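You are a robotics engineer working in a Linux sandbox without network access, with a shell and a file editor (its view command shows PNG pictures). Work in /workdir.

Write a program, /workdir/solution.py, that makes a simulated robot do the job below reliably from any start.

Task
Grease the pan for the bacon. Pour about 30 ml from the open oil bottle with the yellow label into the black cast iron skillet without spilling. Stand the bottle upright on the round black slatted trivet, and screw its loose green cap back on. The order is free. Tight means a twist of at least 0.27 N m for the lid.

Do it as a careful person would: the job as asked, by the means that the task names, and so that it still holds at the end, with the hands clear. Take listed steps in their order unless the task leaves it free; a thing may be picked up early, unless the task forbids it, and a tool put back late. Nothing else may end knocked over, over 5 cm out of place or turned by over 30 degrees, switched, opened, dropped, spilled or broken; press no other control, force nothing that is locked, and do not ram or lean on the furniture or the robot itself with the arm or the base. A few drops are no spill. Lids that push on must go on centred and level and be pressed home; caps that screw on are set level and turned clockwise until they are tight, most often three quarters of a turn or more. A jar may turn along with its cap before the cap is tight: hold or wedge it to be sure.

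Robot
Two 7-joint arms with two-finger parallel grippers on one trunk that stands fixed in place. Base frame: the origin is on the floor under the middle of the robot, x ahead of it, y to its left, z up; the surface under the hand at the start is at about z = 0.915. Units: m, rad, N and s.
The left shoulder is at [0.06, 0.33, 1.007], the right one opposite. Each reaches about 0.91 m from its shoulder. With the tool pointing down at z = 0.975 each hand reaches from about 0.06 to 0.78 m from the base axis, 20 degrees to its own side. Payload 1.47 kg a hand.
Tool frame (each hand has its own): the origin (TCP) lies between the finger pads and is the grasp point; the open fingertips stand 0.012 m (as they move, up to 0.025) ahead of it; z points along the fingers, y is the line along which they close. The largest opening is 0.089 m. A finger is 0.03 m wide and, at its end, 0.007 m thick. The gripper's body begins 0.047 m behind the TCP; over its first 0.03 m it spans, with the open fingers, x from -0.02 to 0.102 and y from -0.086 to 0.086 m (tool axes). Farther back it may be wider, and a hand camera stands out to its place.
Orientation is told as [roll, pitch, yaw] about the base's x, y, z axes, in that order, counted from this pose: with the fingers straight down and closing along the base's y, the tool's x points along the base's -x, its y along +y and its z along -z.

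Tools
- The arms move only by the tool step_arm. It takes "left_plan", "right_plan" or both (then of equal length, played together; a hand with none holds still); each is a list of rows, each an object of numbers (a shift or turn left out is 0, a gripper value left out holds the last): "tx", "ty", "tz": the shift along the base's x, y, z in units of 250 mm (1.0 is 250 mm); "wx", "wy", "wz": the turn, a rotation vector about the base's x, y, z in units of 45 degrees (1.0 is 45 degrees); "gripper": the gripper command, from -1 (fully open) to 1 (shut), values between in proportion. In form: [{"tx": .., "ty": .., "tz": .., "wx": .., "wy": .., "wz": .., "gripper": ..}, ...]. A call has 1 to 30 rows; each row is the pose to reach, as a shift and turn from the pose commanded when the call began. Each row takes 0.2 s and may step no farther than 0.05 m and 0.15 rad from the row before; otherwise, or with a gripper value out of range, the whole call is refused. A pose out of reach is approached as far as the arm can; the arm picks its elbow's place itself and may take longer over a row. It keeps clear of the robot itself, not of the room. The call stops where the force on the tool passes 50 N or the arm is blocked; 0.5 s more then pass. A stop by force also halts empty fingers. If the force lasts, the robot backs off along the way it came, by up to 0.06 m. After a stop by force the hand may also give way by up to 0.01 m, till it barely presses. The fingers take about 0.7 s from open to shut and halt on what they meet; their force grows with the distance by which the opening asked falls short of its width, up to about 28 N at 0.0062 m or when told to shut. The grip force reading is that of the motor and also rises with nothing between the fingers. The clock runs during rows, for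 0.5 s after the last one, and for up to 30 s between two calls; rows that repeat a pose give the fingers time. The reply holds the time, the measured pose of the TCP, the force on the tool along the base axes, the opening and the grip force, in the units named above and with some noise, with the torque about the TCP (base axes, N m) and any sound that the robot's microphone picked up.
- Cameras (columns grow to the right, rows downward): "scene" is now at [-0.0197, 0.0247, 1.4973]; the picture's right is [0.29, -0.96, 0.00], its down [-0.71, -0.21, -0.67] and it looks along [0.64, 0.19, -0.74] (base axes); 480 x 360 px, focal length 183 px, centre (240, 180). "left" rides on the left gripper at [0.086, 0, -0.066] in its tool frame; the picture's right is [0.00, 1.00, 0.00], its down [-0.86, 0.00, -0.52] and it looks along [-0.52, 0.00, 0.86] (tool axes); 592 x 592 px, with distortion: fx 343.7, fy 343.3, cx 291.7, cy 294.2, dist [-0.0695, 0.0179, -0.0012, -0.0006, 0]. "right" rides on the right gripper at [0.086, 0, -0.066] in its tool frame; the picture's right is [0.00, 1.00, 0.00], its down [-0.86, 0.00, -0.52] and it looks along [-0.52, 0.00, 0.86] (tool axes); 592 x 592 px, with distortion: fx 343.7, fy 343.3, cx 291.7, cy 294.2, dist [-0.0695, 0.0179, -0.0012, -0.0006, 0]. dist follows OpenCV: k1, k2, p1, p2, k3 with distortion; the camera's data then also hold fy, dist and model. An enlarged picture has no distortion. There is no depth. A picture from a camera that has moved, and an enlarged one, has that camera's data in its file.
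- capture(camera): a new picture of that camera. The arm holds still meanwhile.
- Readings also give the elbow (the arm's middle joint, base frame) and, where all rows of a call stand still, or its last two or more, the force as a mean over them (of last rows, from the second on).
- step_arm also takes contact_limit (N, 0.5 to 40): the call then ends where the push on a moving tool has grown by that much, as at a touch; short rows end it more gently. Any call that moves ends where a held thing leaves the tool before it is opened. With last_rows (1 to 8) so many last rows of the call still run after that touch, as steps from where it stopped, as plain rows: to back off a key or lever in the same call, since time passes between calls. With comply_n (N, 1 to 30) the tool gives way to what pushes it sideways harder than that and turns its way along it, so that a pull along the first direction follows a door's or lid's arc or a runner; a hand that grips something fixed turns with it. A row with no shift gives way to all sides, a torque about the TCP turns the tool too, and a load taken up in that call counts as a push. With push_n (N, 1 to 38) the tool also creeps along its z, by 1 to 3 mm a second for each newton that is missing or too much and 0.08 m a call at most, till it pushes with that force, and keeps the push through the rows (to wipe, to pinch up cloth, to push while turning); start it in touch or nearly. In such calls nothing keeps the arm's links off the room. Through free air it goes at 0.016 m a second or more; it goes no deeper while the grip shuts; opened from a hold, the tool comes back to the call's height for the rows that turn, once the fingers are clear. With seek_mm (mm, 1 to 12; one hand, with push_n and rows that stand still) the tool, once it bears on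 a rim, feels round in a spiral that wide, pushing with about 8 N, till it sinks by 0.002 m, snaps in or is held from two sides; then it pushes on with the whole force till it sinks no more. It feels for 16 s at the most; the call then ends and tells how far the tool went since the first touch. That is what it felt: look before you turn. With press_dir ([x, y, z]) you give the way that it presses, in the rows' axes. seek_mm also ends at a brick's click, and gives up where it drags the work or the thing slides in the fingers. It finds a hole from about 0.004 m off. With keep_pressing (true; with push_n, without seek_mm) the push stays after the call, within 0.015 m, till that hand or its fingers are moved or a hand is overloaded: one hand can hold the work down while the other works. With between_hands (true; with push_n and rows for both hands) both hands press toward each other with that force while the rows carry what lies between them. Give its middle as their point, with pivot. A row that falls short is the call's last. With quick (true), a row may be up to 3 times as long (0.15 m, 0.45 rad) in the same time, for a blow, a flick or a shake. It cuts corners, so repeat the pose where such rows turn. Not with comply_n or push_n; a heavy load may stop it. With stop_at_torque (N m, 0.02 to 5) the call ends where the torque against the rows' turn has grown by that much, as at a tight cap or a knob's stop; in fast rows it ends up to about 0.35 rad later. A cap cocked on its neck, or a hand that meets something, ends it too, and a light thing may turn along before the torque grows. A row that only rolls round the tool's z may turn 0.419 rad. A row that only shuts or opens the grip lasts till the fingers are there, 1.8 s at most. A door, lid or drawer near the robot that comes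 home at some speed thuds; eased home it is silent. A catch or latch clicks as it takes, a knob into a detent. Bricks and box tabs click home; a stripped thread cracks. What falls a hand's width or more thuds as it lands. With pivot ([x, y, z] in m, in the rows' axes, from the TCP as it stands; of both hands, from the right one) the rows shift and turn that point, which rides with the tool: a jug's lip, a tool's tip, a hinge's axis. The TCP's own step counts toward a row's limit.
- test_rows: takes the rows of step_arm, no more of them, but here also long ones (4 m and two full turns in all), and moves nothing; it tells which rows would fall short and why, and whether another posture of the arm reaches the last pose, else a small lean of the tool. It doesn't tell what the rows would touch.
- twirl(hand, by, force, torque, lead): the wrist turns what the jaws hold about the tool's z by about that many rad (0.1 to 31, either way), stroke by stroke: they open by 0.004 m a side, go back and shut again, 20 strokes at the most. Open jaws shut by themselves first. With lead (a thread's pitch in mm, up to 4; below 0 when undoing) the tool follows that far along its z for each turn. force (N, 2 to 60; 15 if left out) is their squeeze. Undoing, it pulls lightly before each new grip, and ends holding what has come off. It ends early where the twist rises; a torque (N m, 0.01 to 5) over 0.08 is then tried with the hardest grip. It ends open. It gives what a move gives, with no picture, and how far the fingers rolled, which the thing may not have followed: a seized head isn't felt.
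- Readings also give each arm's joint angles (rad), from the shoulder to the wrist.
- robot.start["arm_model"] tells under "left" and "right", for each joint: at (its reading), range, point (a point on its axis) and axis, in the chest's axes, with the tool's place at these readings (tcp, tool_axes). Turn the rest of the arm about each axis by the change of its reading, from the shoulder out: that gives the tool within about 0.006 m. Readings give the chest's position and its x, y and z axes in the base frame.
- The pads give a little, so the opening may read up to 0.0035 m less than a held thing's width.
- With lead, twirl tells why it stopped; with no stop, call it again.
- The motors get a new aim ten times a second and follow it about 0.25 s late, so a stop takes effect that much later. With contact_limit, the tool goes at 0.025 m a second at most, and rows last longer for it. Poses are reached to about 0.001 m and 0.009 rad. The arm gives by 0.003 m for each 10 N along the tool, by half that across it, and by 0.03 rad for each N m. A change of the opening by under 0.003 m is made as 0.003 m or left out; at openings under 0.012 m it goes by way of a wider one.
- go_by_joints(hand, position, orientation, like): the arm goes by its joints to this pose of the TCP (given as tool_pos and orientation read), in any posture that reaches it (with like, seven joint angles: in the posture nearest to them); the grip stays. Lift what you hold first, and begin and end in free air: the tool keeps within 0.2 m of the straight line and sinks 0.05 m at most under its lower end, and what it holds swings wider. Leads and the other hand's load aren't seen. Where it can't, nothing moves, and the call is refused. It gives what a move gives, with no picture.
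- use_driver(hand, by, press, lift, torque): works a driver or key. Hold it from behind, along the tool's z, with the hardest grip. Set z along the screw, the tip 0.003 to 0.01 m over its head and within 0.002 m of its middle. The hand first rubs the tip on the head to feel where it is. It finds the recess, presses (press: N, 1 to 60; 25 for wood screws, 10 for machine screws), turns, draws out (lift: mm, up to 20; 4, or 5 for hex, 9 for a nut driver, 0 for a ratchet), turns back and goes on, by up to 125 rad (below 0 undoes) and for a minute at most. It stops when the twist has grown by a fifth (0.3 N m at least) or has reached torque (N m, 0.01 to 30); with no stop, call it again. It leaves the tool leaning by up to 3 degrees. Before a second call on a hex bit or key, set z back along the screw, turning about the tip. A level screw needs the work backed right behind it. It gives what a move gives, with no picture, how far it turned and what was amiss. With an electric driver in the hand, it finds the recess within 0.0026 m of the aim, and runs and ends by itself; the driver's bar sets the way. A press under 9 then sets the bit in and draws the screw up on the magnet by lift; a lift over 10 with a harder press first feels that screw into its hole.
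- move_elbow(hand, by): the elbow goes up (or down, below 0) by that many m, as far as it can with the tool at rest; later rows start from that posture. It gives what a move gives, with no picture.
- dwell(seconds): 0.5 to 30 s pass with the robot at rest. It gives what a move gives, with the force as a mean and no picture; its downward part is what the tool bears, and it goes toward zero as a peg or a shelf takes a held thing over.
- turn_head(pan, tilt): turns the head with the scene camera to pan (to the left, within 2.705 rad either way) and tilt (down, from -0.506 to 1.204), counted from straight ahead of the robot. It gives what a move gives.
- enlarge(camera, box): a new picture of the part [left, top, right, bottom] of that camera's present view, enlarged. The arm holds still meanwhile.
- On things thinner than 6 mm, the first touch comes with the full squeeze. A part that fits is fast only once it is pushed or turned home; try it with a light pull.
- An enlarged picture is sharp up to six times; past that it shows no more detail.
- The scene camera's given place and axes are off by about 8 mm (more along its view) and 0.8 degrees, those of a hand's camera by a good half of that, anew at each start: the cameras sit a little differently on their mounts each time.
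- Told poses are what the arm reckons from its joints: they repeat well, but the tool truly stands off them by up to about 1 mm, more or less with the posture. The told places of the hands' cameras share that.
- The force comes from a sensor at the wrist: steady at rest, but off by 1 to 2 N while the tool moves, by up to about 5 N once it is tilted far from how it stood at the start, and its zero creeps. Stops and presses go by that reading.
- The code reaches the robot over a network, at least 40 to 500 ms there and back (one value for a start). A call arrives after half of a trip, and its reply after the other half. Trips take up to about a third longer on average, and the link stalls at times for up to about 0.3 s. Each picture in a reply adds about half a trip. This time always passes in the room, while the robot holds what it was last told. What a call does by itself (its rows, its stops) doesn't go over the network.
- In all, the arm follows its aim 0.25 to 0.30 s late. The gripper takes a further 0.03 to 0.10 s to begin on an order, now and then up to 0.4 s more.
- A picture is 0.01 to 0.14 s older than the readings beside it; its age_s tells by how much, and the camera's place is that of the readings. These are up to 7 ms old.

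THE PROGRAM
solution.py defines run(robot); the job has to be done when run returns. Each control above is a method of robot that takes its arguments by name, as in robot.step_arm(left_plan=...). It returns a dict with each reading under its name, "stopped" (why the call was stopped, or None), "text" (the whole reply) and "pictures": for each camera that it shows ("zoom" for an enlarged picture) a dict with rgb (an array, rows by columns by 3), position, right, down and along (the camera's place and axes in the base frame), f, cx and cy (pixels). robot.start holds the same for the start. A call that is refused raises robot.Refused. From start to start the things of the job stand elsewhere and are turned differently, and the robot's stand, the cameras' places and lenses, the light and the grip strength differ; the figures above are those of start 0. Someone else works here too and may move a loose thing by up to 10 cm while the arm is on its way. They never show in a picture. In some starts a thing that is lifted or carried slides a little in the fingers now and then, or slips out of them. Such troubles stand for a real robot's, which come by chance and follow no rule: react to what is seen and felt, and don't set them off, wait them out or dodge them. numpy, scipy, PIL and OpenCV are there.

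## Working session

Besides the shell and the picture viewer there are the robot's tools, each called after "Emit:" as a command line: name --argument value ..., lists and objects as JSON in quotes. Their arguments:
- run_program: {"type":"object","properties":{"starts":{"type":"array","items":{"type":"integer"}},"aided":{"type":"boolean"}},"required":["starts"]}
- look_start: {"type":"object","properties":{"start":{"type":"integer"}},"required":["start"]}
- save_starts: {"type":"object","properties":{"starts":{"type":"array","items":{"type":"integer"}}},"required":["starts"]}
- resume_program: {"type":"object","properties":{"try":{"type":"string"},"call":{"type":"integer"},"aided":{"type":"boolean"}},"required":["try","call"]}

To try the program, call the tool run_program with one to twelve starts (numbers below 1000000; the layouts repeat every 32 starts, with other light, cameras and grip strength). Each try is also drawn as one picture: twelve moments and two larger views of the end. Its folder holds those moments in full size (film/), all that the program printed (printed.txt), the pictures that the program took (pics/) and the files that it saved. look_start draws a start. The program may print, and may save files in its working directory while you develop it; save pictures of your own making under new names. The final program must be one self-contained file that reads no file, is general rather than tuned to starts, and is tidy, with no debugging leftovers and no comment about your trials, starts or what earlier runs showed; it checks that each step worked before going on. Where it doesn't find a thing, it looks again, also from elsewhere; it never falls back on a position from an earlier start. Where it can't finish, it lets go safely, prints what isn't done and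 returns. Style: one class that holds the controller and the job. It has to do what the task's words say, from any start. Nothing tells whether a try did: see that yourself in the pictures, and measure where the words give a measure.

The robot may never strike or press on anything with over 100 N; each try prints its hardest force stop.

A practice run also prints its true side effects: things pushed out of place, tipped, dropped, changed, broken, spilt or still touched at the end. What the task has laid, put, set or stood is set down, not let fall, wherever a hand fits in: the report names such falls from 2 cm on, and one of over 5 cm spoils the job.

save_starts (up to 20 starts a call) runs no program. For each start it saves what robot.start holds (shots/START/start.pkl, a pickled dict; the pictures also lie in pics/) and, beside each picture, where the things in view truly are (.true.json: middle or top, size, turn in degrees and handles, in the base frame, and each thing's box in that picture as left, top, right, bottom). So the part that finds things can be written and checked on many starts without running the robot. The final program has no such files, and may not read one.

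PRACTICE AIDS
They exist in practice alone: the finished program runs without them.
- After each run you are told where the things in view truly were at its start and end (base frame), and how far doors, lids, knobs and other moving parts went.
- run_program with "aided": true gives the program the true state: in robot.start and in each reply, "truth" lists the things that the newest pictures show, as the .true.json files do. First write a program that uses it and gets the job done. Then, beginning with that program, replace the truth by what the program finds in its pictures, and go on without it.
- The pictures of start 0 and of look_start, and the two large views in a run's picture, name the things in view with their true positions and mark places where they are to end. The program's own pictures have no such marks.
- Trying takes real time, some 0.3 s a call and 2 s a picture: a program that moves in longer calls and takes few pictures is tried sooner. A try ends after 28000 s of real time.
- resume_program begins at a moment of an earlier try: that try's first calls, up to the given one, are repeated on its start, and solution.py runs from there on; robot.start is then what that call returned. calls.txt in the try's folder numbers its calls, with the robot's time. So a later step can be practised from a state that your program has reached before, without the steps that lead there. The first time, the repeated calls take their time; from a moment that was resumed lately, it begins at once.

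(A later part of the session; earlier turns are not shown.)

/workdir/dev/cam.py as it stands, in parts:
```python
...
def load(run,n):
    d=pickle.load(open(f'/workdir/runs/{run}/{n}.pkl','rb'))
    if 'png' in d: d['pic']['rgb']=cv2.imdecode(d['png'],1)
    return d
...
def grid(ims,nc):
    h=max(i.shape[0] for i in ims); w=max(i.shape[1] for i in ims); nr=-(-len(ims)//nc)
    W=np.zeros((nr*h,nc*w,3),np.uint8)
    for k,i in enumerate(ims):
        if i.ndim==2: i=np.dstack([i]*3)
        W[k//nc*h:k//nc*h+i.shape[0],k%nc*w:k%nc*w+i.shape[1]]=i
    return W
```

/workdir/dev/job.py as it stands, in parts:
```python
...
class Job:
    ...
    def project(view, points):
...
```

```bash
cd /workdir; cat dev/lv.py; cat dev/cam.py; python - <<'E'
import glob, os, json, cv2, numpy as np
tiles=[]
for d in sorted(glob.glob('runs/030_start*'), key=lambda s:int(s.split('start')[1])):
    f=sorted(glob.glob(d+'/film/*.png'))[-1]
    im=cv2.imread(f); im=cv2.resize(im,(400,300))
    cv2.putText(im,d.split('_')[1],(5,18),0,0.6,(0,255,255),2); tiles.append(im)
cv2.imwrite('dev/ends30.png',np.vstack([np.hstack(tiles[i:i+4]) for i in range(0,12,4)]))
E
```

```text
import cam, numpy as np, cv2, warnings; warnings.filterwarnings('ignore')
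import see
ims=[]
for s,vs in ((30,((143,268),(165,322))),(8,((260,None),(275,None))),(28,((204,None),(223,None)))):
    for n,(vf,vn) in zip(('level0','level1'),vs):
        d=cam.load('023_start%d'%s,n); p=d['pic']; pos,R=see.pose(d['st'],'right')
        p['position']=np.array(p['position'])+R@d['mount']
        c=see.thing(d,'bottle'); rel=(c-pos)@R; eye=(p['position']-pos)@R
        rf=cam.ray(p,[292,vf])@R
        far=0.036 if s!=28 else 0.039
        h=eye[0]+rf[0]/rf[2]*(rel[2]+far-eye[2])
        o='%d %s rel %s eye %s level over foot %.4f'%(s,n,rel,eye,h-rel[0]+0.1365)
        if vn: rn=cam.ray(p,[292,vn])@R; o+=' near at %.4f'%(eye[2]+(h-eye[0])*rn[2]/rn[0]-rel[2])
        print(o)
        g=np.arange(-0.05,0.05,0.00025); Z,Y=np.meshgrid(rel[2]-g,g+rel[1],indexing='ij')
        uv=cam.project(p,pos+np.stack([np.full_like(Z,h),Y,Z],-1)@R.T).astype(np.float32)
        im=cam.gam(cv2.remap(p['rgb'],uv[...,0],uv[...,1],cv2.INTER_LINEAR),0.6).copy()
        cv2.circle(im,(200,200),int(0.038/0.00025),(255,0,0),1); ims.append(im)
cam.save(cam.grid(ims,3))
import numpy as np, cv2, pickle, json
from kin import truth
np.set_printoptions(precision=4,suppress=True,linewidth=200)
def axes(p): return np.array([p['right'],p['down'],p['along']],float)
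def project(p,P):
    c=(np.asarray(P,float)-p['position'])@axes(p).T
    x=c[...,0]/c[...,2]; y=c[...,1]/c[...,2]
    if 'dist' in p:
        k1,k2,p1,p2,k3=p['dist']; r=x*x+y*y; g=1+r*(k1+r*(k2+r*k3))
        x,y=x*g+2*p1*x*y+p2*(r+2*x*x),y*g+p1*(r+2*y*y)+2*p2*x*y
    return np.stack([p['f']*x+p['cx'],p.get('fy',p['f'])*y+p['cy']],-1)
def ray(p,uv):
    uv=np.asarray(uv,float); K=np.array([[p['f'],0,p['cx']],[0,p.get('fy',p['f']),p['cy']],[0,0,1]])
    n=cv2.undistortPoints(uv.reshape(-1,1,2),K,np.array(p.get('dist',np.zeros(5)),float)).reshape(uv.shape)
    return np.concatenate([n,np.ones(n.shape[:-1]+(1,))],-1)@axes(p)
def onplane(p,uv,z):
    r=ray(p,uv); return p['position']+r*((z-p['position'][2])/r[...,2])[...,None]
def warp(p,c,half,z,res):
    g=np.arange(-half,half+1e-9,res); X,Y=np.meshgrid(c[0]-g,c[1]-g,indexing='ij')
    uv=project(p,np.stack([X,Y,np.full_like(X,z)],-1)).astype(np.float32)
    return cv2.remap(p['rgb'],uv[...,0],uv[...,1],cv2.INTER_LINEAR)
def start(s): return pickle.load(open(f'/workdir/shots/{s}/start.pkl','rb'))
def load(run,n):
    d=pickle.load(open(f'/workdir/runs/{run}/{n}.pkl','rb'))
    if 'png' in d: d['pic']['rgb']=cv2.imdecode(d['png'],1)
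    return d
def save(im,n='v'): cv2.imwrite(f'/workdir/dev/{n}.png',np.ascontiguousarray(im[...,::-1]) if im.ndim==3 else im)
def gam(im,g=0.5): return (255*(im/255.)**g).astype(np.uint8)
def grid(ims,nc):
    h=max(i.shape[0] for i in ims); w=max(i.shape[1] for i in ims); nr=-(-len(ims)//nc)
    W=np.zeros((nr*h,nc*w,3),np.uint8)
    for k,i in enumerate(ims):
        if i.ndim==2: i=np.dstack([i]*3)
        W[k//nc*h:k//nc*h+i.shape[0],k%nc*w:k%nc*w+i.shape[1]]=i
    return W
```

View /workdir/dev/ends30.png

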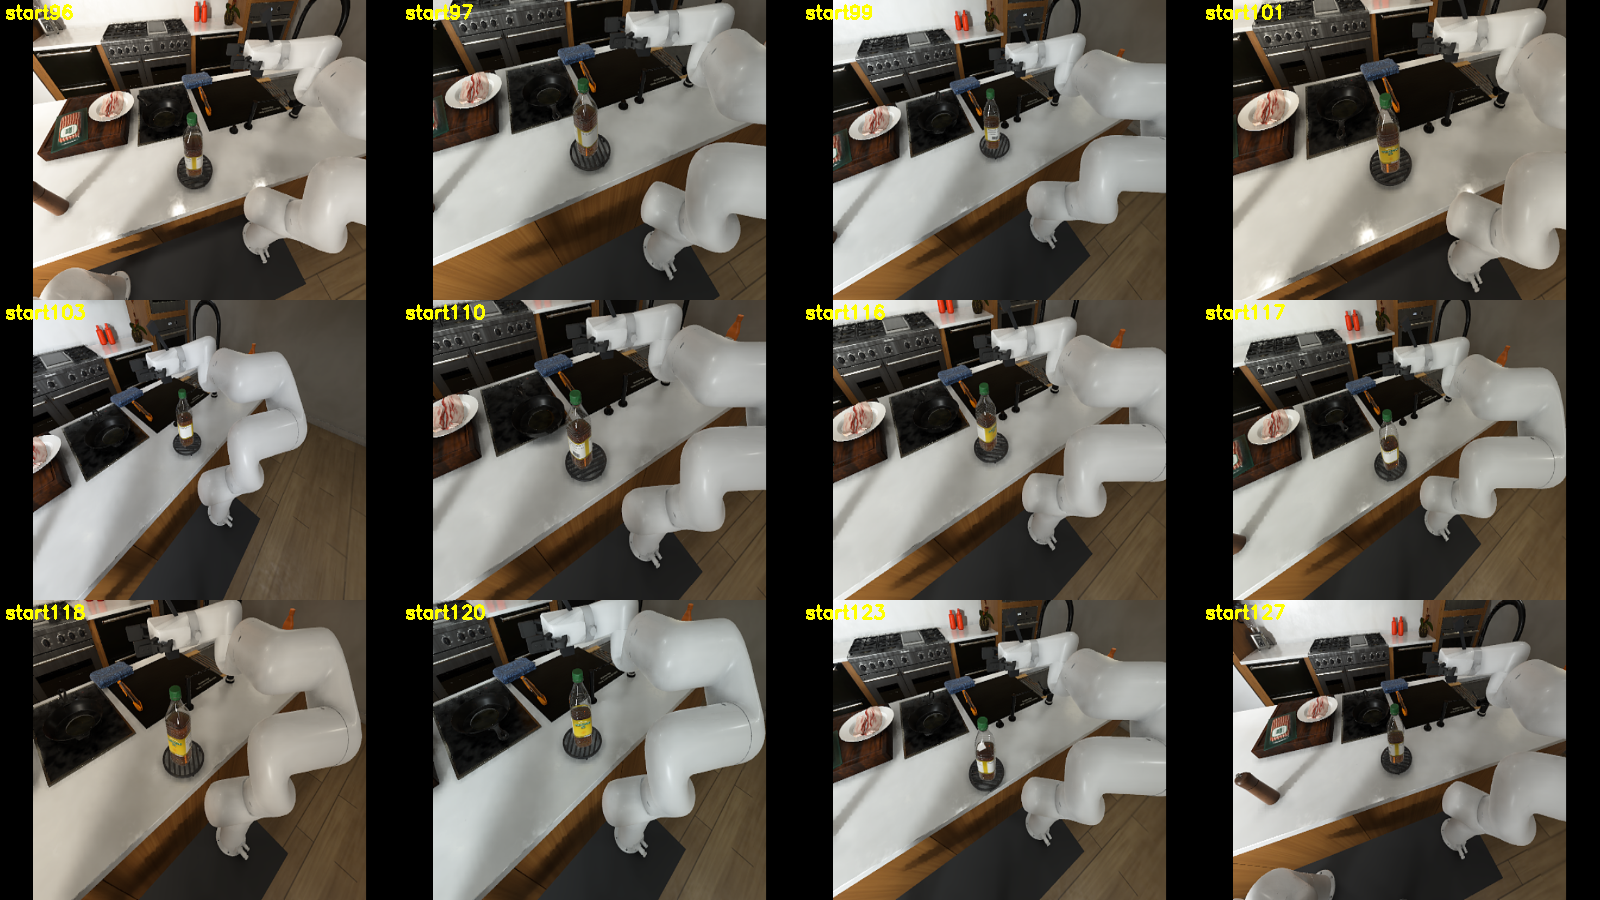

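```bash
cd /workdir/dev; python lv.py; cat ../runs/023_start30/printed.txt ../runs/023_start8/printed.txt ../runs/023_start28/printed.txt; cd ..; python - <<'E'
import glob, os, json, cv2, numpy as np
tiles=[]
for d in sorted(glob.glob('runs/030_start*'), key=lambda s:int(s.split('start')[1])):
    zs=sorted(glob.glob(d+'/pics/*_zoom.json'))
    best=None
    for z in zs:
        j=json.load(open(z))
        if j['position'][0]>0.3 and j['position'][1]>0.1: best=z
    im=cv2.imread(best.replace('.json','.png')); im=(255*(im/255.)**0.55).astype(np.uint8); im=cv2.resize(im,(380,380))
    cv2.putText(im,d.split('_')[1]+' '+os.path.basename(best)[:3],(5,18),0,0.6,(0,255,255),2); tiles.append(im)
cv2.imwrite('dev/pud30.png',np.vstack([np.hstack(tiles[i:i+4]) for i in range(0,12,4)]))
E
```

```text
30 level0 rel [0.0307 0.0007 0.0015] eye [ 0.0861 -0.0014 -0.0618] level over foot 0.1793 near at -0.0385
30 level1 rel [0.0312 0.0005 0.0014] eye [ 0.0861 -0.001  -0.0621] level over foot 0.1734 near at -0.0384
8 level0 rel [ 0.0325 -0.0002  0.0027] eye [ 0.0891  0.     -0.0686] level over foot 0.1420
8 level1 rel [0.0323 0.0003 0.0034] eye [ 0.0892 -0.0002 -0.0685] level over foot 0.1363
28 level0 rel [0.0301 0.     0.0055] eye [ 0.0913 -0.005  -0.0659] level over foot 0.1651
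28 level1 rel [0.0302 0.001  0.0051] eye [ 0.0911 -0.0049 -0.0664] level over foot 0.1586
Traceback (most recent call last):
  File "solution.py", line 1060, in run
    try: _run(_Proxy(robot))
         ~~~~^^^^^^^^^^^^^^^
  File "solution.py", line 987, in run
    Job(robot).run()
    ~~~~~~~~~~~~~~^^
  File "solution.py", line 979, in run
    not_done = [name for name, step in parts.items() if not self.persist(step)]
                                                            ~~~~~~~~~~~~^^^^^^
  File "solution.py", line 1009, in g
    _log(s, name, _fmt(a[:1] if name == 'search' else a), '->', _fmt(r)); return r
                  ~~~~^^^^^^^^^^^^^^^^^^^^^^^^^^^^^^^^^^
  File "solution.py", line 997, in _fmt
    if isinstance(x, (tuple, list)): return '(' + ','.join(_fmt(i) for i in x) + ')'
                                                  ~~~~~~~~^^^^^^^^^^^^^^^^^^^^
  File "solution.py", line 997, in <genexpr>
    if isinstance(x, (tuple, list)): return '(' + ','.join(_fmt(i) for i in x) + ')'
                                                           ~~~~^^^
  File "solution.py", line 998, in _fmt
    if callable(x): return x.__qualname__.split('.')[1]
                           ~~~~~~~~~~~~~~~~~~~~~~~~~^^^
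IndexError: list index out of range
Traceback (most recent call last):
  File "solution.py", line 1060, in run
    try: _run(_Proxy(robot))
         ~~~~^^^^^^^^^^^^^^^
  File "solution.py", line 987, in run
    Job(robot).run()
    ~~~~~~~~~~~~~~^^
  File "solution.py", line 979, in run
    not_done = [name for name, step in parts.items() if not self.persist(step)]
                                                            ~~~~~~~~~~~~^^^^^^
  File "solution.py", line 1009, in g
    _log(s, name, _fmt(a[:1] if name == 'search' else a), '->', _fmt(r)); return r
                  ~~~~^^^^^^^^^^^^^^^^^^^^^^^^^^^^^^^^^^
  File "solution.py", line 997, in _fmt
    if isinstance(x, (tuple, list)): return '(' + ','.join(_fmt(i) for i in x) + ')'
                                                  ~~~~~~~~^^^^^^^^^^^^^^^^^^^^
  File "solution.py", line 997, in <genexpr>
    if isinstance(x, (tuple, list)): return '(' + ','.join(_fmt(i) for i in x) + ')'
                                                           ~~~~^^^
  File "solution.py", line 998, in _fmt
    if callable(x): return x.__qualname__.split('.')[1]
                           ~~~~~~~~~~~~~~~~~~~~~~~~~^^^
IndexError: list index out of range
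Traceback (most recent call last):
  File "solution.py", line 1060, in run
    try: _run(_Proxy(robot))
         ~~~~^^^^^^^^^^^^^^^
  File "solution.py", line 987, in run
    Job(robot).run()
    ~~~~~~~~~~~~~~^^
  File "solution.py", line 979, in run
    not_done = [name for name, step in parts.items() if not self.persist(step)]
                                                            ~~~~~~~~~~~~^^^^^^
  File "solution.py", line 1009, in g
    _log(s, name, _fmt(a[:1] if name == 'search' else a), '->', _fmt(r)); return r
                  ~~~~^^^^^^^^^^^^^^^^^^^^^^^^^^^^^^^^^^
  File "solution.py", line 997, in _fmt
    if isinstance(x, (tuple, list)): return '(' + ','.join(_fmt(i) for i in x) + ')'
                                                  ~~~~~~~~^^^^^^^^^^^^^^^^^^^^
  File "solution.py", line 997, in <genexpr>
    if isinstance(x, (tuple, list)): return '(' + ','.join(_fmt(i) for i in x) + ')'
                                                           ~~~~^^^
  File "solution.py", line 998, in _fmt
    if callable(x): return x.__qualname__.split('.')[1]
                           ~~~~~~~~~~~~~~~~~~~~~~~~~^^^
IndexError: list index out of range
```

View /workdir/dev/pud30.png

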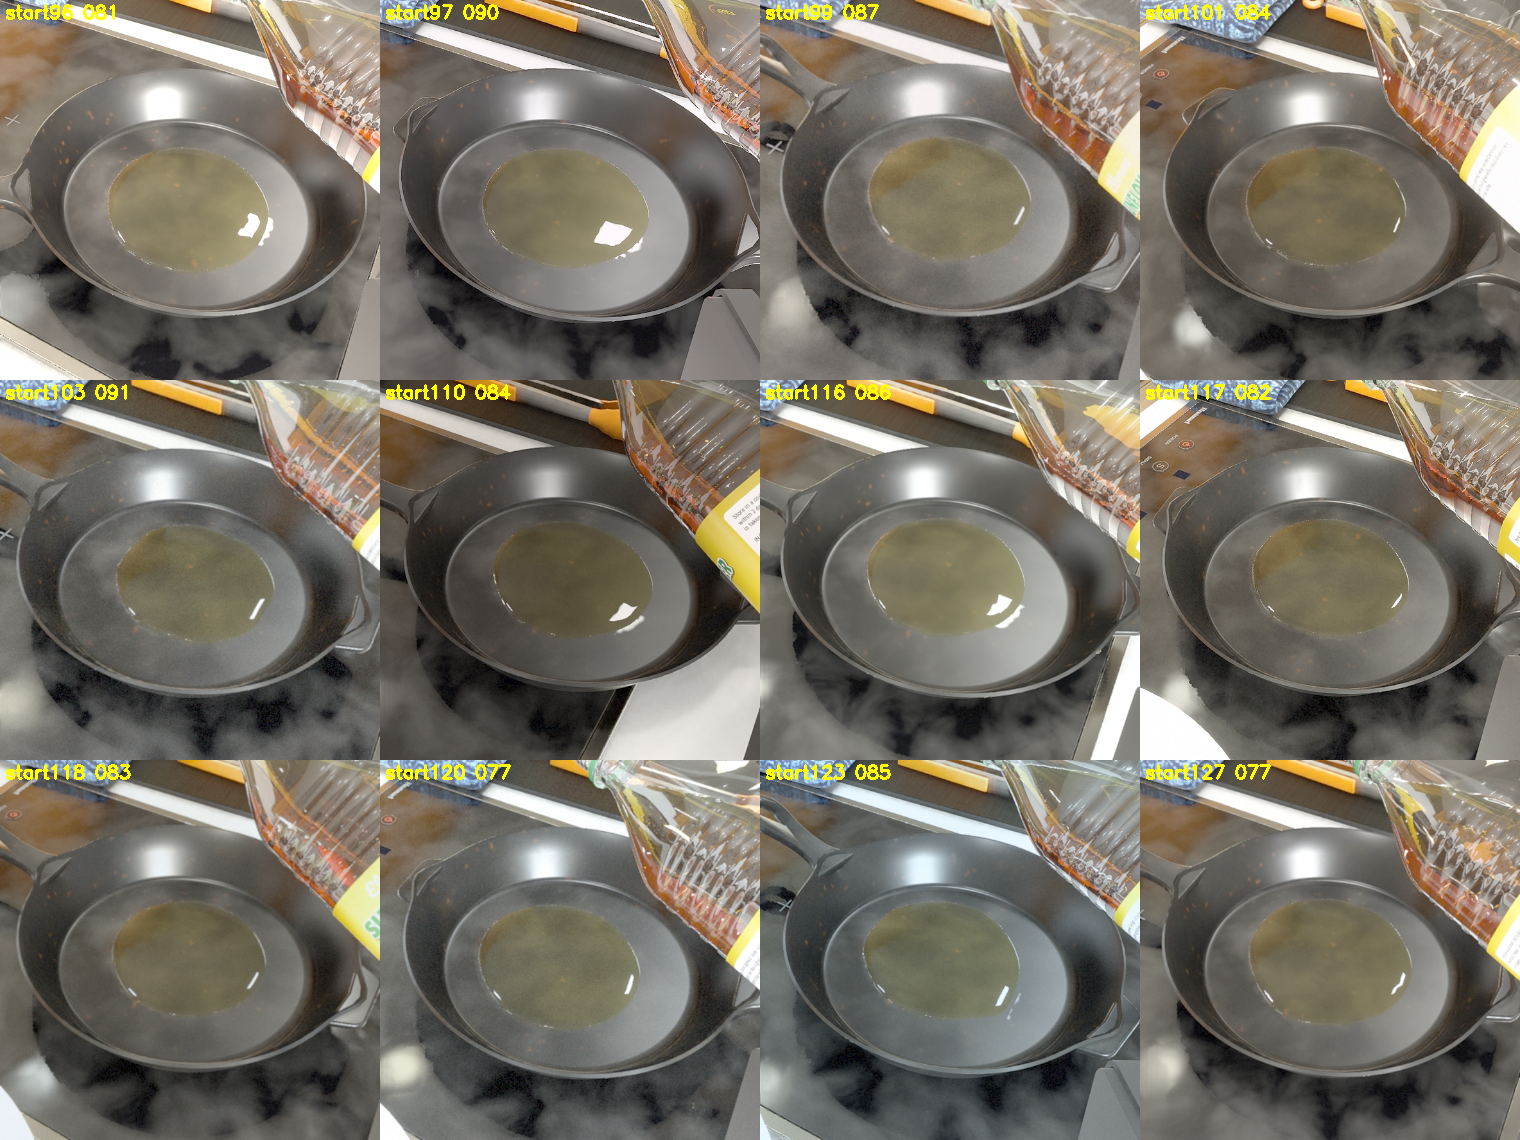

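```bash
cd /workdir; grep -H "^OIL_FILM" runs/023_start8/solution.py runs/024*/solution.py runs/029_start11/solution.py | sort -u -t: -k2; for s in 30 8 28; do grep puddle_ml runs/023_start$s/trace.txt | tail -1; done; ls runs/*/level1.pkl | wc -l; grep -n "weight\|stand_upright\|meter_oil" runs/029_start12/trace.txt | head -50 | cut -c1-120
```

```text
runs/024_start1/solution.py:OIL_FILM = 0.0022
runs/023_start8/solution.py:OIL_FILM = 0.00225
 135.0    puddle_ml (<arr>) -> 28.99
 133.1    puddle_ml (<arr>) -> 29.27
  97.7    puddle_ml (<arr>) -> 32.27
30
45:  41.4     weight () -> 0.2
53:  47.8   weight (1) -> 8.41
71:  67.3    weight (1) -> 8.05
75:  71.6    weight (1) -> 8.15
80:  76.0    weight (1) -> 7.65
86:  80.4    weight (1) -> 8.05
92:  84.7    weight (1) -> 8.5
98:  89.0    weight (1) -> 8.39
104:  93.4    weight (1) -> 8.41
110:  98.7    weight (1) -> 8.23
115: 104.0    weight (1) -> 8.21
120: 109.4    weight (1) -> 8.13
125: 114.7    weight (1) -> 8.08
131: 119.2    weight (1) -> 7.99
135: 119.2   meter_oil ([0.819, -0.0566, 0.928],1.187,1.55) -> True
136: 125.6   stand_upright () -> None
193: 192.7     weight () -> 6.3
194: 194.9     weight () -> -2.27
201: 199.8     weight () -> -0.16
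205: 202.8    weight () -> -0.24
206: 205.0    weight () -> -10.27
302: 364.1     weight () -> 5.78
303: 366.3     weight () -> 0.74
```

```bash
cd /workdir; cat > dev/seq.py <<'E'
import sys, glob, os
ab={'step_arm':'s','capture':'C','enlarge':'E','dwell':'d','go_by_joints':'J','turn_head':'h','twirl':'T'}
for d in sorted(glob.glob('/workdir/runs/%s_start*'%sys.argv[1]), key=lambda s:int(s.split('start')[1])):
    L=[l.split() for l in open(d+'/calls.txt') if l.strip() and l.split()[0].isdigit()]
    s=''.join(ab.get(l[3],'?') for l in L)
    import re
    s=re.sub(r'(?:sdE)+',lambda m:'[%d]'%(len(m.group(0))//3),s)
    print('%5s'%d.split('start')[1],s)
E
python dev/seq.py 030
```

```text
   96 JsJhCCECEssCsCsEsEdssEdsEJsCEssEEdE[10]ssssJsECCCCssCsCssssssCsCsssEssdsdsEsdsdsdsdsdsdsCsCsCsCssssTsssJEsEsEhCsECssdsdCssssE
   97 JsJhCCECEssCsCsssEsEdssEdsEJsCEssEEsEEdE[11]ssssJsECCCCssCsCssssssCsCsssEssd[1]sEsdsdsdsdsCsCsCsCsCsssTsssJEsEssd[1]sEsdssEsEhCsEhCssdsdCssssE
   99 JsJhCCECEssCsCssEsEdssEdsEJsCEssEEdE[12]ssssJsECCCCssCsCssssssCsCsssEssdsdsEsdsdsdsdsCsCsCsCssssTsssJEsEsEhCsEhCssdsdCssssE
  101 JsJhCCECEssCsCsEsEdssEdsEJsCEssEEdE[11]ssssJsECCCCssCsCssssssCsCsssEssdsdsEsdsdsdsdsCsCsssCsCsssTsssJEsEsEhCsECssdsdCssssE
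  103 JsJhCCECEssCsCsEsEdssEdsEJsCEssEEdE[13]ssssJsECCCCssCsCsssssssCsCsssEssdsdsEsdsdsdsCsCsCsCsCssTsssJEsEsEhCssdsdCssssE
  110 JsJhCCECEssCsCsEsEdssEdsEJsCEssEEsEEdE[10]ssssJshCEhCCCCssCsCssssssCsCsssEssd[1]sEsdsdsdsdsdsCsCssCsCsCsssTsssJEsEsEhCsEhCssd[1]CssssE
  116 JsJhCCECEssCsCsEsEdssEdsEJsCEssEEsEEdE[10]ssssJsECCCCssCsCssssssCsCsssEssdsdsEsdsdsdsdsCsCssCsCssssTsssJEsEsEhCsECssdsdCssssE
  117 JsJhCCECEssCsCssEsEdssEdsEJsCEssEEdE[10]ssssJsECCCCssCsCssssssCsCsssEssdsdsEsdsdsdsdsCsCsCsCsCssssTsssJEsEsEhCssdsdCssssE
  118 JsJhCCECEssCsCsEsEdssEdsEJsCEssEEdE[10]ssssJsECCCCssCsCsssssssCsCsssEssdsdsEsdsdsdsdsCsCsCsCssssTsssJEsEshCEhCsECssdsdCssssE
  120 JsJhCCECEssCsCsEsEdssEdsEJsCEssEEdE[9]ssssJsECCCCssCsCssssssssCsCsssEssd[1]sEsdsdsdsdsCsCsssCsCsCsssTsssJEsEshCEhCsECssdsdCssssE
  123 JsJhCCECEssCsCsEsEdssEdsEJsCEssEEsEEdE[10]ssssJsECCCCssCsCssssssCsCsssEssdsdsEsdsdsdsCsCsCsCsCssTsssJEsEsEhCsEhCssdsdCssssE
  127 JsJhCCECEssCsCsEsEdssEdsEJsCEssEEdE[9]ssssJsECCCCssCsCssssssCsCsssEssdsdsEsdsdsdsdsCsCssCsCsCssTsssJEsEsEhCsEhCssdsdCssssE
```

Emit:
run_program --starts '[3202,6404,9606,12808,16009,19210,22411,25612,28813,32015,35216,38417]'

```text
start 3202: the program ran to its end; ended at 315 s after 145 calls; force stops 0; side effects: none; picture: runs/031_start3202/film.png
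truly, at the start (base frame, m): sunflower oil bottle middle [0.454, 0.197, 1.051], turned 109.0 degrees; cast iron skillet middle [0.965, -0.213, 0.954], turned -6.0 degrees; trivet top [0.567, -0.331, 0.933], turned 133.0 degrees; pepper mill middle [0.5, 0.3, 1.005], turned -90.0 degrees; lid middle [0.46, -0.13, 0.924], turned -90.0 degrees
truly, at the end (base frame, m): sunflower oil bottle middle [0.567, -0.317, 1.069], turned 57.0 degrees; cast iron skillet middle [0.965, -0.213, 0.954], turned -6.0 degrees; lid middle [0.567, -0.317, 1.201], turned -125.0 degrees; trivet middle [0.567, -0.331, 0.924], turned 133.0 degrees; pepper mill middle [0.5, 0.3, 1.005], turned -90.0 degrees
truly, parts that move: disposer button slides from 0 (shut) to 6 (open) mm: -0 at the start, -0 to -0 on the way, -0 at the end; soap pump slides from 0 (shut) to 14 (open) mm: -0 at the start, -0 to -0 on the way, -0 at the end
About 32 ml of oil are in the skillet.
All done.

start 6404: the program ran to its end; ended at 314 s after 155 calls; force stops 0; side effects: none; picture: runs/031_start6404/film.png
truly, at the start (base frame, m): sunflower oil bottle middle [0.385, 0.035, 1.051], turned -92.0 degrees; cast iron skillet middle [0.803, -0.036, 0.954], turned -176.0 degrees; trivet top [0.411, -0.178, 0.933], turned -82.0 degrees; lid middle [0.31, 0.02, 0.924], turned -90.0 degrees; trivet middle [0.411, -0.178, 0.924], turned -82.0 degrees
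truly, at the end (base frame, m): sunflower oil bottle middle [0.413, -0.175, 1.069], turned -101.0 degrees; cast iron skillet middle [0.803, -0.036, 0.954], turned -176.0 degrees; lid middle [0.413, -0.175, 1.201], turned -82.0 degrees; pepper mill middle [0.35, 0.45, 1.005], turned -90.0 degrees; trivet middle [0.411, -0.178, 0.924], turned -82.0 degrees; soap pump middle [0.534, -0.562, 1.053], slid to -0.0 (shut 0.0, open 0.014); disposer button middle [0.528, -0.442, 0.933], slid to -0.0 (shut 0.0, open 0.006)
truly, parts that move: soap pump slides from 0 (shut) to 14 (open) mm: -0 at the start, -0 to -0 on the way, -0 at the end; soap spout collar turns from 0 (shut) to 60 (open) degrees: 0 at the start, 0 to 0 on the way, 0 at the end; disposer button slides from 0 (shut) to 6 (open) mm: -0 at the start, -0 to -0 on the way, -0 at the end; hob minus key slides from 0 (shut) to 2 (open) mm: -0 at the start, -0 to -0 on the way, -0 at the end; hob plus key slides from 0 (shut) to 2 (open) mm: -0 at the start, -0 to -0 on the way, -0 at the end; small zone key slides from 0 (shut) to 2 (open) mm: -0 at the start, -0 to -0 on the way, -0 at the end; large zone key slides from 0 (shut) to 2 (open) mm: -0 at the start, -0 to -0 on the way, -0 at the end
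About 30 ml of oil are in the skillet.
All done.

start 9606: the program ran to its end; ended at 321 s after 145 calls; force stops 0; side effects: none; picture: runs/031_start9606/film.png
truly, at the start (base frame, m): sunflower oil bottle middle [0.345, 0.198, 1.051], turned 51.0 degrees; cast iron skillet middle [0.936, -0.054, 0.954], turned -7.0 degrees; trivet top [0.486, -0.058, 0.933], turned 87.0 degrees; lid middle [0.36, 0.02, 0.924], turned -90.0 degrees; soap pump middle [0.584, -0.562, 1.053], slid to -0.0 (shut 0.0, open 0.014); soap spout collar middle [0.584, -0.546, 1.031], turned to 0.0 degrees (shut 0.0, open 60.0); pepper mill middle [0.4, 0.45, 1.005], turned -90.0 degrees
truly, at the end (base frame, m): sunflower oil bottle middle [0.489, -0.054, 1.069], turned 26.0 degrees; cast iron skillet middle [0.936, -0.054, 0.954], turned -7.0 degrees; trivet top [0.486, -0.058, 0.933], turned 87.0 degrees; lid middle [0.489, -0.054, 1.201], turned -97.0 degrees; pepper mill middle [0.4, 0.45, 1.005], turned -90.0 degrees; soap pump middle [0.584, -0.562, 1.053], slid to -0.0 (shut 0.0, open 0.014); trivet middle [0.486, -0.058, 0.924], turned 87.0 degrees; disposer button middle [0.578, -0.442, 0.933], slid to -0.0 (shut 0.0, open 0.006)
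truly, parts that move: soap pump slides from 0 (shut) to 14 (open) mm: -0 at the start, -0 to -0 on the way, -0 at the end; soap spout collar turns from 0 (shut) to 60 (open) degrees: 0 at the start, 0 to 0 on the way, 0 at the end; disposer button slides from 0 (shut) to 6 (open) mm: -0 at the start, -0 to -0 on the way, -0 at the end; hob minus key slides from 0 (shut) to 2 (open) mm: -0 at the start, -0 to -0 on the way, -0 at the end; hob plus key slides from 0 (shut) to 2 (open) mm: -0 at the start, -0 to -0 on the way, -0 at the end; large zone key slides from 0 (shut) to 2 (open) mm: -0 at the start, -0 to -0 on the way, -0 at the end
About 31 ml of oil are in the skillet.
All done.

start 12808: the program ran to its end; ended at 252 s after 145 calls; force stops 0; side effects: none; picture: runs/031_start12808/film.png
truly, at the start (base frame, m): sunflower oil bottle middle [0.498, 0.277, 1.051], turned -71.0 degrees; cast iron skillet middle [0.801, -0.033, 0.954], turned -7.0 degrees; trivet top [0.426, -0.187, 0.933], turned 28.0 degrees; lid middle [0.36, 0.07, 0.924], turned -90.0 degrees; trivet middle [0.426, -0.187, 0.924], turned 28.0 degrees
truly, at the end (base frame, m): sunflower oil bottle middle [0.421, -0.177, 1.069], turned -53.0 degrees; cast iron skillet middle [0.801, -0.033, 0.954], turned -7.0 degrees; lid middle [0.421, -0.177, 1.201], turned -80.0 degrees; pepper mill middle [0.4, 0.5, 1.005], turned -90.0 degrees; soap pump middle [0.584, -0.512, 1.053], slid to -0.0 (shut 0.0, open 0.014); trivet middle [0.426, -0.187, 0.924], turned 28.0 degrees; disposer button middle [0.578, -0.392, 0.933], slid to -0.0 (shut 0.0, open 0.006)
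truly, parts that move: soap pump slides from 0 (shut) to 14 (open) mm: -0 at the start, -0 to -0 on the way, -0 at the end; soap spout collar turns from 0 (shut) to 60 (open) degrees: 0 at the start, 0 to 0 on the way, 0 at the end; disposer button slides from 0 (shut) to 6 (open) mm: -0 at the start, -0 to -0 on the way, -0 at the end
About 33 ml of oil are in the skillet.
All done.

start 16009: the program ran to its end; ended at 276 s after 147 calls; force stops 0; side effects: none; picture: runs/031_start16009/film.png
truly, at the start (base frame, m): sunflower oil bottle middle [0.44, 0.027, 1.051], turned -122.0 degrees; cast iron skillet middle [0.759, -0.081, 0.954], turned -14.0 degrees; trivet top [0.33, -0.187, 0.933], turned -110.0 degrees; trivet middle [0.33, -0.187, 0.924], turned -110.0 degrees; lid middle [0.31, 0.02, 0.924], turned -90.0 degrees
truly, at the end (base frame, m): sunflower oil bottle middle [0.325, -0.174, 1.069], turned -84.0 degrees; cast iron skillet middle [0.759, -0.081, 0.954], turned -14.0 degrees; lid middle [0.325, -0.174, 1.201], turned -61.0 degrees; pepper mill middle [0.35, 0.45, 1.005], turned -90.0 degrees; trivet middle [0.33, -0.187, 0.924], turned -110.0 degrees; soap pump middle [0.534, -0.562, 1.053], slid to -0.0 (shut 0.0, open 0.014); disposer button middle [0.528, -0.442, 0.933], slid to -0.0 (shut 0.0, open 0.006)
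truly, parts that move: soap pump slides from 0 (shut) to 14 (open) mm: -0 at the start, -0 to -0 on the way, -0 at the end; soap spout collar turns from 0 (shut) to 60 (open) degrees: 0 at the start, 0 to 0 on the way, 0 at the end; disposer button slides from 0 (shut) to 6 (open) mm: -0 at the start, -0 to -0 on the way, -0 at the end
About 30 ml of oil are in the skillet.
All done.

start 19210: the program ran to its end; ended at 316 s after 153 calls; force stops 0; side effects: none; picture: runs/031_start19210/film.png
truly, at the start (base frame, m): sunflower oil bottle middle [0.503, 0.173, 1.051], turned -17.0 degrees; cast iron skillet middle [0.891, -0.023, 0.954], turned 12.0 degrees; trivet top [0.532, -0.341, 0.933], turned 19.0 degrees; lid middle [0.46, 0.07, 0.924], turned -90.0 degrees
truly, at the end (base frame, m): sunflower oil bottle middle [0.541, -0.339, 1.069], turned -51.0 degrees; cast iron skillet middle [0.891, -0.023, 0.954], turned 12.0 degrees; trivet top [0.532, -0.341, 0.933], turned 19.0 degrees; lid middle [0.541, -0.339, 1.201], turned -119.0 degrees; trivet middle [0.532, -0.341, 0.924], turned 19.0 degrees; pepper mill middle [0.5, 0.5, 1.005], turned -90.0 degrees; soap pump middle [0.684, -0.512, 1.053], slid to -0.0 (shut 0.0, open 0.014); soap spout collar middle [0.684, -0.496, 1.031], turned to 0.0 degrees (shut 0.0, open 60.0)
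truly, parts that move: soap pump slides from 0 (shut) to 14 (open) mm: -0 at the start, -0 to -0 on the way, -0 at the end; soap spout collar turns from 0 (shut) to 60 (open) degrees: 0 at the start, 0 to 0 on the way, 0 at the end; disposer button slides from 0 (shut) to 6 (open) mm: -0 at the start, -0 to -0 on the way, -0 at the end; tap lever turns from 0 (shut) to 60 (open) degrees: -0 at the start, -0 to -0 on the way, -0 at the end
About 31 ml of oil are in the skillet.
All done.

start 22411: the program ran to its end; ended at 265 s after 150 calls; force stops 0; side effects: none; picture: runs/031_start22411/film.png
truly, at the start (base frame, m): sunflower oil bottle middle [0.436, 0.17, 1.051], turned -54.0 degrees; cast iron skillet middle [0.822, 0.05, 0.954], turned 39.0 degrees; trivet top [0.335, -0.084, 0.933], turned 97.0 degrees; trivet middle [0.335, -0.084, 0.924], turned 97.0 degrees; lid middle [0.36, 0.07, 0.924], turned -90.0 degrees
truly, at the end (base frame, m): sunflower oil bottle middle [0.321, -0.067, 1.069], turned -31.0 degrees; cast iron skillet middle [0.822, 0.05, 0.954], turned 39.0 degrees; trivet top [0.335, -0.084, 0.933], turned 97.0 degrees; lid middle [0.321, -0.067, 1.201], turned -60.0 degrees; pepper mill middle [0.4, 0.5, 1.005], turned -90.0 degrees; soap pump middle [0.584, -0.512, 1.053], slid to -0.0 (shut 0.0, open 0.014); disposer button middle [0.578, -0.392, 0.933], slid to -0.0 (shut 0.0, open 0.006); trivet middle [0.335, -0.084, 0.924], turned 97.0 degrees
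truly, parts that move: soap pump slides from 0 (shut) to 14 (open) mm: -0 at the start, -0 to -0 on the way, -0 at the end; soap spout collar turns from 0 (shut) to 60 (open) degrees: 0 at the start, 0 to 0 on the way, 0 at the end; disposer button slides from 0 (shut) to 6 (open) mm: -0 at the start, -0 to -0 on the way, -0 at the end
About 30 ml of oil are in the skillet.
All done.

start 25612: the program ran to its end; ended at 272 s after 145 calls; force stops 0; side effects: none; picture: runs/031_start25612/film.png
truly, at the start (base frame, m): sunflower oil bottle middle [0.444, 0.152, 1.051], turned -119.0 degrees; cast iron skillet middle [0.765, -0.053, 0.954], turned 175.0 degrees; trivet top [0.418, -0.184, 0.933], turned -116.0 degrees; lid middle [0.31, 0.02, 0.924], turned -90.0 degrees; trivet middle [0.418, -0.184, 0.924], turned -116.0 degrees
truly, at the end (base frame, m): sunflower oil bottle middle [0.424, -0.185, 1.069], turned -107.0 degrees; cast iron skillet middle [0.765, -0.053, 0.954], turned 175.0 degrees; lid middle [0.424, -0.185, 1.2], turned -81.0 degrees; pepper mill middle [0.35, 0.45, 1.005], turned -90.0 degrees; trivet middle [0.418, -0.184, 0.924], turned -116.0 degrees; soap pump middle [0.534, -0.562, 1.053], slid to -0.0 (shut 0.0, open 0.014); disposer button middle [0.528, -0.442, 0.933], slid to -0.0 (shut 0.0, open 0.006)
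truly, parts that move: soap pump slides from 0 (shut) to 14 (open) mm: -0 at the start, -0 to -0 on the way, -0 at the end; disposer button slides from 0 (shut) to 6 (open) mm: -0 at the start, -0 to -0 on the way, -0 at the end; large zone key slides from 0 (shut) to 2 (open) mm: -0 at the start, -0 to -0 on the way, -0 at the end; hob minus key slides from 0 (shut) to 2 (open) mm: -0 at the start, -0 to -0 on the way, -0 at the end; hob plus key slides from 0 (shut) to 2 (open) mm: -0 at the start, -0 to -0 on the way, -0 at the end
About 32 ml of oil are in the skillet.
All done.

start 28813: the program ran to its end; ended at 291 s after 148 calls; force stops 0; side effects: none; picture: runs/031_start28813/film.png
truly, at the start (base frame, m): sunflower oil bottle middle [0.454, 0.118, 1.051], turned -116.0 degrees; cast iron skillet middle [0.829, 0.007, 0.954], turned 171.0 degrees; trivet top [0.372, -0.338, 0.933], turned -146.0 degrees; lid middle [0.36, 0.07, 0.924], turned -90.0 degrees; trivet middle [0.372, -0.338, 0.924], turned -146.0 degrees
truly, at the end (base frame, m): sunflower oil bottle middle [0.377, -0.334, 1.069], turned -116.0 degrees; cast iron skillet middle [0.829, 0.007, 0.954], turned 171.0 degrees; lid middle [0.377, -0.334, 1.201], turned -99.0 degrees; pepper mill middle [0.4, 0.5, 1.005], turned -90.0 degrees; soap pump middle [0.584, -0.512, 1.053], slid to -0.0 (shut 0.0, open 0.014); trivet middle [0.372, -0.338, 0.924], turned -146.0 degrees; disposer button middle [0.578, -0.392, 0.933], slid to -0.0 (shut 0.0, open 0.006)
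truly, parts that move: soap pump slides from 0 (shut) to 14 (open) mm: -0 at the start, -0 to -0 on the way, -0 at the end; soap spout collar turns from 0 (shut) to 60 (open) degrees: 0 at the start, 0 to 0 on the way, 0 at the end; disposer button slides from 0 (shut) to 6 (open) mm: -0 at the start, -0 to -0 on the way, -0 at the end; hob minus key slides from 0 (shut) to 2 (open) mm: -0 at the start, -0 to -0 on the way, -0 at the end; large zone key slides from 0 (shut) to 2 (open) mm: -0 at the start, -0 to -0 on the way, -0 at the end; tap lever turns from 0 (shut) to 60 (open) degrees: -0 at the start, -0 to -0 on the way, -0 at the end
About 31 ml of oil are in the skillet.
All done.

start 32015: the program ran to its end; ended at 293 s after 154 calls; force stops 0; side effects: none; picture: runs/031_start32015/film.png
truly, at the start (base frame, m): sunflower oil bottle middle [0.454, 0.316, 1.051], turned 133.0 degrees; cast iron skillet middle [0.75, 0.034, 0.954], turned 179.0 degrees; trivet top [0.357, -0.234, 0.933], turned 21.0 degrees; soap pump middle [0.534, -0.512, 1.053], slid to -0.0 (shut 0.0, open 0.014); soap spout collar middle [0.534, -0.496, 1.031], turned to 0.0 degrees (shut 0.0, open 60.0); trivet middle [0.357, -0.234, 0.924], turned 21.0 degrees; lid middle [0.31, 0.07, 0.924], turned -90.0 degrees; disposer button middle [0.528, -0.392, 0.933], slid to -0.0 (shut 0.0, open 0.006); pepper mill middle [0.35, 0.5, 1.005], turned -90.0 degrees
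truly, at the end (base frame, m): sunflower oil bottle middle [0.357, -0.228, 1.069], turned 132.0 degrees; cast iron skillet middle [0.75, 0.034, 0.954], turned 179.0 degrees; lid middle [0.357, -0.228, 1.201], turned -79.0 degrees; pepper mill middle [0.35, 0.5, 1.005], turned -90.0 degrees; soap pump middle [0.534, -0.512, 1.053], slid to -0.0 (shut 0.0, open 0.014); trivet middle [0.357, -0.234, 0.924], turned 21.0 degrees; disposer button middle [0.528, -0.392, 0.933], slid to -0.0 (shut 0.0, open 0.006)
truly, parts that move: soap pump slides from 0 (shut) to 14 (open) mm: -0 at the start, -0 to -0 on the way, -0 at the end; soap spout collar turns from 0 (shut) to 60 (open) degrees: 0 at the start, 0 to 0 on the way, 0 at the end; disposer button slides from 0 (shut) to 6 (open) mm: -0 at the start, -0 to -0 on the way, -0 at the end; hob minus key slides from 0 (shut) to 2 (open) mm: -0 at the start, -0 to -0 on the way, -0 at the end
About 30 ml of oil are in the skillet.
All done.

start 35216: the program ran to its end; ended at 276 s after 155 calls; force stops 0; side effects: none; picture: runs/031_start35216/film.png
truly, at the start (base frame, m): sunflower oil bottle middle [0.42, 0.202, 1.051], turned 29.0 degrees; cast iron skillet middle [0.665, -0.07, 0.954], turned -91.0 degrees; trivet top [0.349, -0.177, 0.933], turned -84.0 degrees; trivet middle [0.349, -0.177, 0.924], turned -84.0 degrees; lid middle [0.31, 0.02, 0.924], turned -90.0 degrees; pepper mill middle [0.35, 0.45, 1.005], turned -90.0 degrees
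truly, at the end (base frame, m): sunflower oil bottle middle [0.352, -0.15, 1.069], turned 40.0 degrees; cast iron skillet middle [0.665, -0.07, 0.954], turned -91.0 degrees; lid middle [0.352, -0.15, 1.201], turned -71.0 degrees; pepper mill middle [0.35, 0.45, 1.005], turned -90.0 degrees; trivet middle [0.349, -0.177, 0.924], turned -84.0 degrees; soap pump middle [0.534, -0.562, 1.053], slid to -0.0 (shut 0.0, open 0.014); disposer button middle [0.528, -0.442, 0.933], slid to -0.0 (shut 0.0, open 0.006)
truly, parts that move: soap pump slides from 0 (shut) to 14 (open) mm: -0 at the start, -0 to -0 on the way, -0 at the end; disposer button slides from 0 (shut) to 6 (open) mm: -0 at the start, -0 to -0 on the way, -0 at the end; soap spout collar turns from 0 (shut) to 60 (open) degrees: 0 at the start, 0 to 0 on the way, 0 at the end
About 30 ml of oil are in the skillet.
All done.

start 38417: the program ran to its end; ended at 294 s after 145 calls; force stops 0; side effects: none; picture: runs/031_start38417/film.png
truly, at the start (base frame, m): sunflower oil bottle middle [0.45, 0.109, 1.051], turned -104.0 degrees; cast iron skillet middle [0.822, 0.05, 0.954], turned 39.0 degrees; trivet top [0.429, -0.289, 0.933], turned -47.0 degrees; lid middle [0.36, 0.07, 0.924], turned -90.0 degrees
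truly, at the end (base frame, m): sunflower oil bottle middle [0.434, -0.292, 1.069], turned -111.0 degrees; cast iron skillet middle [0.822, 0.05, 0.954], turned 39.0 degrees; trivet top [0.429, -0.289, 0.933], turned -47.0 degrees; lid middle [0.434, -0.292, 1.201], turned -97.0 degrees; pepper mill middle [0.4, 0.5, 1.005], turned -90.0 degrees; trivet middle [0.429, -0.289, 0.924], turned -47.0 degrees; soap pump middle [0.584, -0.512, 1.053], slid to -0.0 (shut 0.0, open 0.014); soap spout collar middle [0.584, -0.496, 1.031], turned to 0.0 degrees (shut 0.0, open 60.0)
truly, parts that move: soap pump slides from 0 (shut) to 14 (open) mm: -0 at the start, -0 to -0 on the way, -0 at the end; soap spout collar turns from 0 (shut) to 60 (open) degrees: 0 at the start, 0 to 0 on the way, 0 at the end; disposer button slides from 0 (shut) to 6 (open) mm: -0 at the start, -0 to -0 on the way, -0 at the end
About 29 ml of oil are in the skillet.
All done.
```

```bash
cd /workdir; python dev/seq.py 031; tail -18 runs/031_start35216/calls.txt; ls runs/031_start35216/pics | tail -14 | tr '\n' ' '; python - <<'E'
import sys, glob, json, cv2, numpy as np
sys.path.insert(0,'dev'); import cam
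tiles=[]
for s,T in ((35216,(0.349,-0.177)),(22411,(0.335,-0.084))):
    d='runs/031_start%d'%s
    for z in sorted(glob.glob(d+'/pics/*.json'))[-5:]:
        j=json.load(open(z)); j['position']=np.array(j['position']); im=cv2.imread(z.replace('.json','.png'))
        j={k:v for k,v in j.items() if v is not None}
        uv=cam.project(j,np.array([T[0],T[1],0.933]))
        if 'scene' in z:
            u,v=uv.astype(int); im=cv2.copyMakeBorder(im,60,60,60,60,0)[v:v+120,u:u+120]
        im=cv2.resize(im,(320,320),interpolation=cv2.INTER_CUBIC)
        cv2.putText(im,'%d %s'%(s,z.split('/')[-1][:-5]),(5,18),0,0.6,(0,0,255),2); tiles.append(im)
cv2.imwrite('dev/v.png',cam.grid(tiles,5))
E
```

```text
 3202 JsJhCCECEssCsCsEsEdssEdsEJsCEssEEdE[9]ssssJsECCCCssCsCssssssCsCsssEssdsdsEsdsdsdsdsdsCsCssCsCsCsssTsssJEsEsEhCssdsdCssssE
 6404 JsJhCCECEssCsCsssEsEdssEdsEJsCEssEEsEEdE[11]ssssJsECCCCssCsCssssssCsCsssEssdsdsEsdsdsdsdsCsCsCsCsCssTsssJEsEsEhCsECssdsdCssssE
 9606 JsJhCCECEssCsCsssEsEdssEdsEJsCEssEEdE[8]ssssJsECCCCssCsCssssssCsCsssEssdsdsEsdsdsdsdsCsCsssCsCsCssTsssJEsEsEhCsECssdsdCssssE
12808 JsJhCCECEssCsCsEsEdssEdsEJsCEssEEdE[10]ssssJsECCCCssCsCssssssCsCsssEssd[1]sEsdsdsdsCsCsCsCssTsssJEsEsEhCsEhCssdsdCssssE
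16009 JsJhCCECEssCsCssEsEdssEdsEJsCEssEEdE[9]ssssJsECCCCssCsCssssssCsCsssEssdsdsEsdsdsdsdsCsCsCsCsCssssTsssJEsEsEhCsECssdsdCssssE
19210 JsJhCCECEssCsCsEsEdssEdsEJsCEssEEdE[12]ssssJsECCCCssCsCssssssCsCsssEssdsdsEsdsdsdsdsCsCsCsCssssTsssJEsEsEhCsECssdsdCssssE
22411 JsJhCCECEssCsCsssEsEdssEdsEJsCEssEEdE[11]ssssJsECCCCssCsCssssssCsCssssEssd[1]sEsdsdsdsCsCsCsCsCsssTsssJEsEsEhCssdsdCssssE
25612 JsJhCCECEssCsCsEsEdssEdsEJsCEssEEdE[10]ssssJsECCCCssCsCssssssssCsCsssEssdsdsEsdsdsdsCsCsssCsCsssTsssJEsEsEhCssdsdCssssE
28813 JsJhCCECEssCsCsEsEdssEdsEJsCEssEEdE[10]ssssJsECCCCssCsCssssssCsCsssEssdsdsEsdsdsdsCsCssCsCsCsssTsssJEsEsEhCsEhCssdsdCssssE
32015 JsJhCCECEssCsCsssEsEdssEdsEJsCEssEEdE[11]ssssJsECCCCssCsCssssssCsCsssEssdsdsEsdsdsdsdsCsCsCsCsCssssTsssJEsEsEhCsECssdsdCssssE
35216 JsJhCCECEssCsCsEsEdssEdsEJsCEssEEsEEdE[11]ssssJsECCCCssCsCssssssCsCssssEssdsdsEsdsdsdsdsCsCsssCsCsCssssTsssJEsEsEhCssdsdCssssE
38417 JsJhCCECEssCsCssEsEdssEdsEJsCEssEEdE[9]ssssJsECCCCssCsCssssssCsCsssEssdsdsEsdsdsdsdsCsCsssCsCsCsssTsssJEsEsEhCssdsdCssssE
138 251.3 s enlarge
139 254.1 s step_arm
140 254.2 s enlarge
141 257.2 s step_arm
142 257.3 s enlarge
143 258.6 s turn_head
144 258.7 s capture
145 260.4 s step_arm
146 263.4 s step_arm
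147 264.4 s dwell
148 265.4 s step_arm
149 266.5 s dwell
150 266.5 s capture
151 269.0 s step_arm
152 271.2 s step_arm
153 274.0 s step_arm
154 275.7 s step_arm
155 275.7 s enlarge
154_left.json 154_left.png 165_zoom.json 165_zoom.png 167_zoom.json 167_zoom.png 170_zoom.json 170_zoom.png 172_scene.json 172_scene.png 178_scene.json 178_scene.png 183_zoom.json 183_zoom.png 
```

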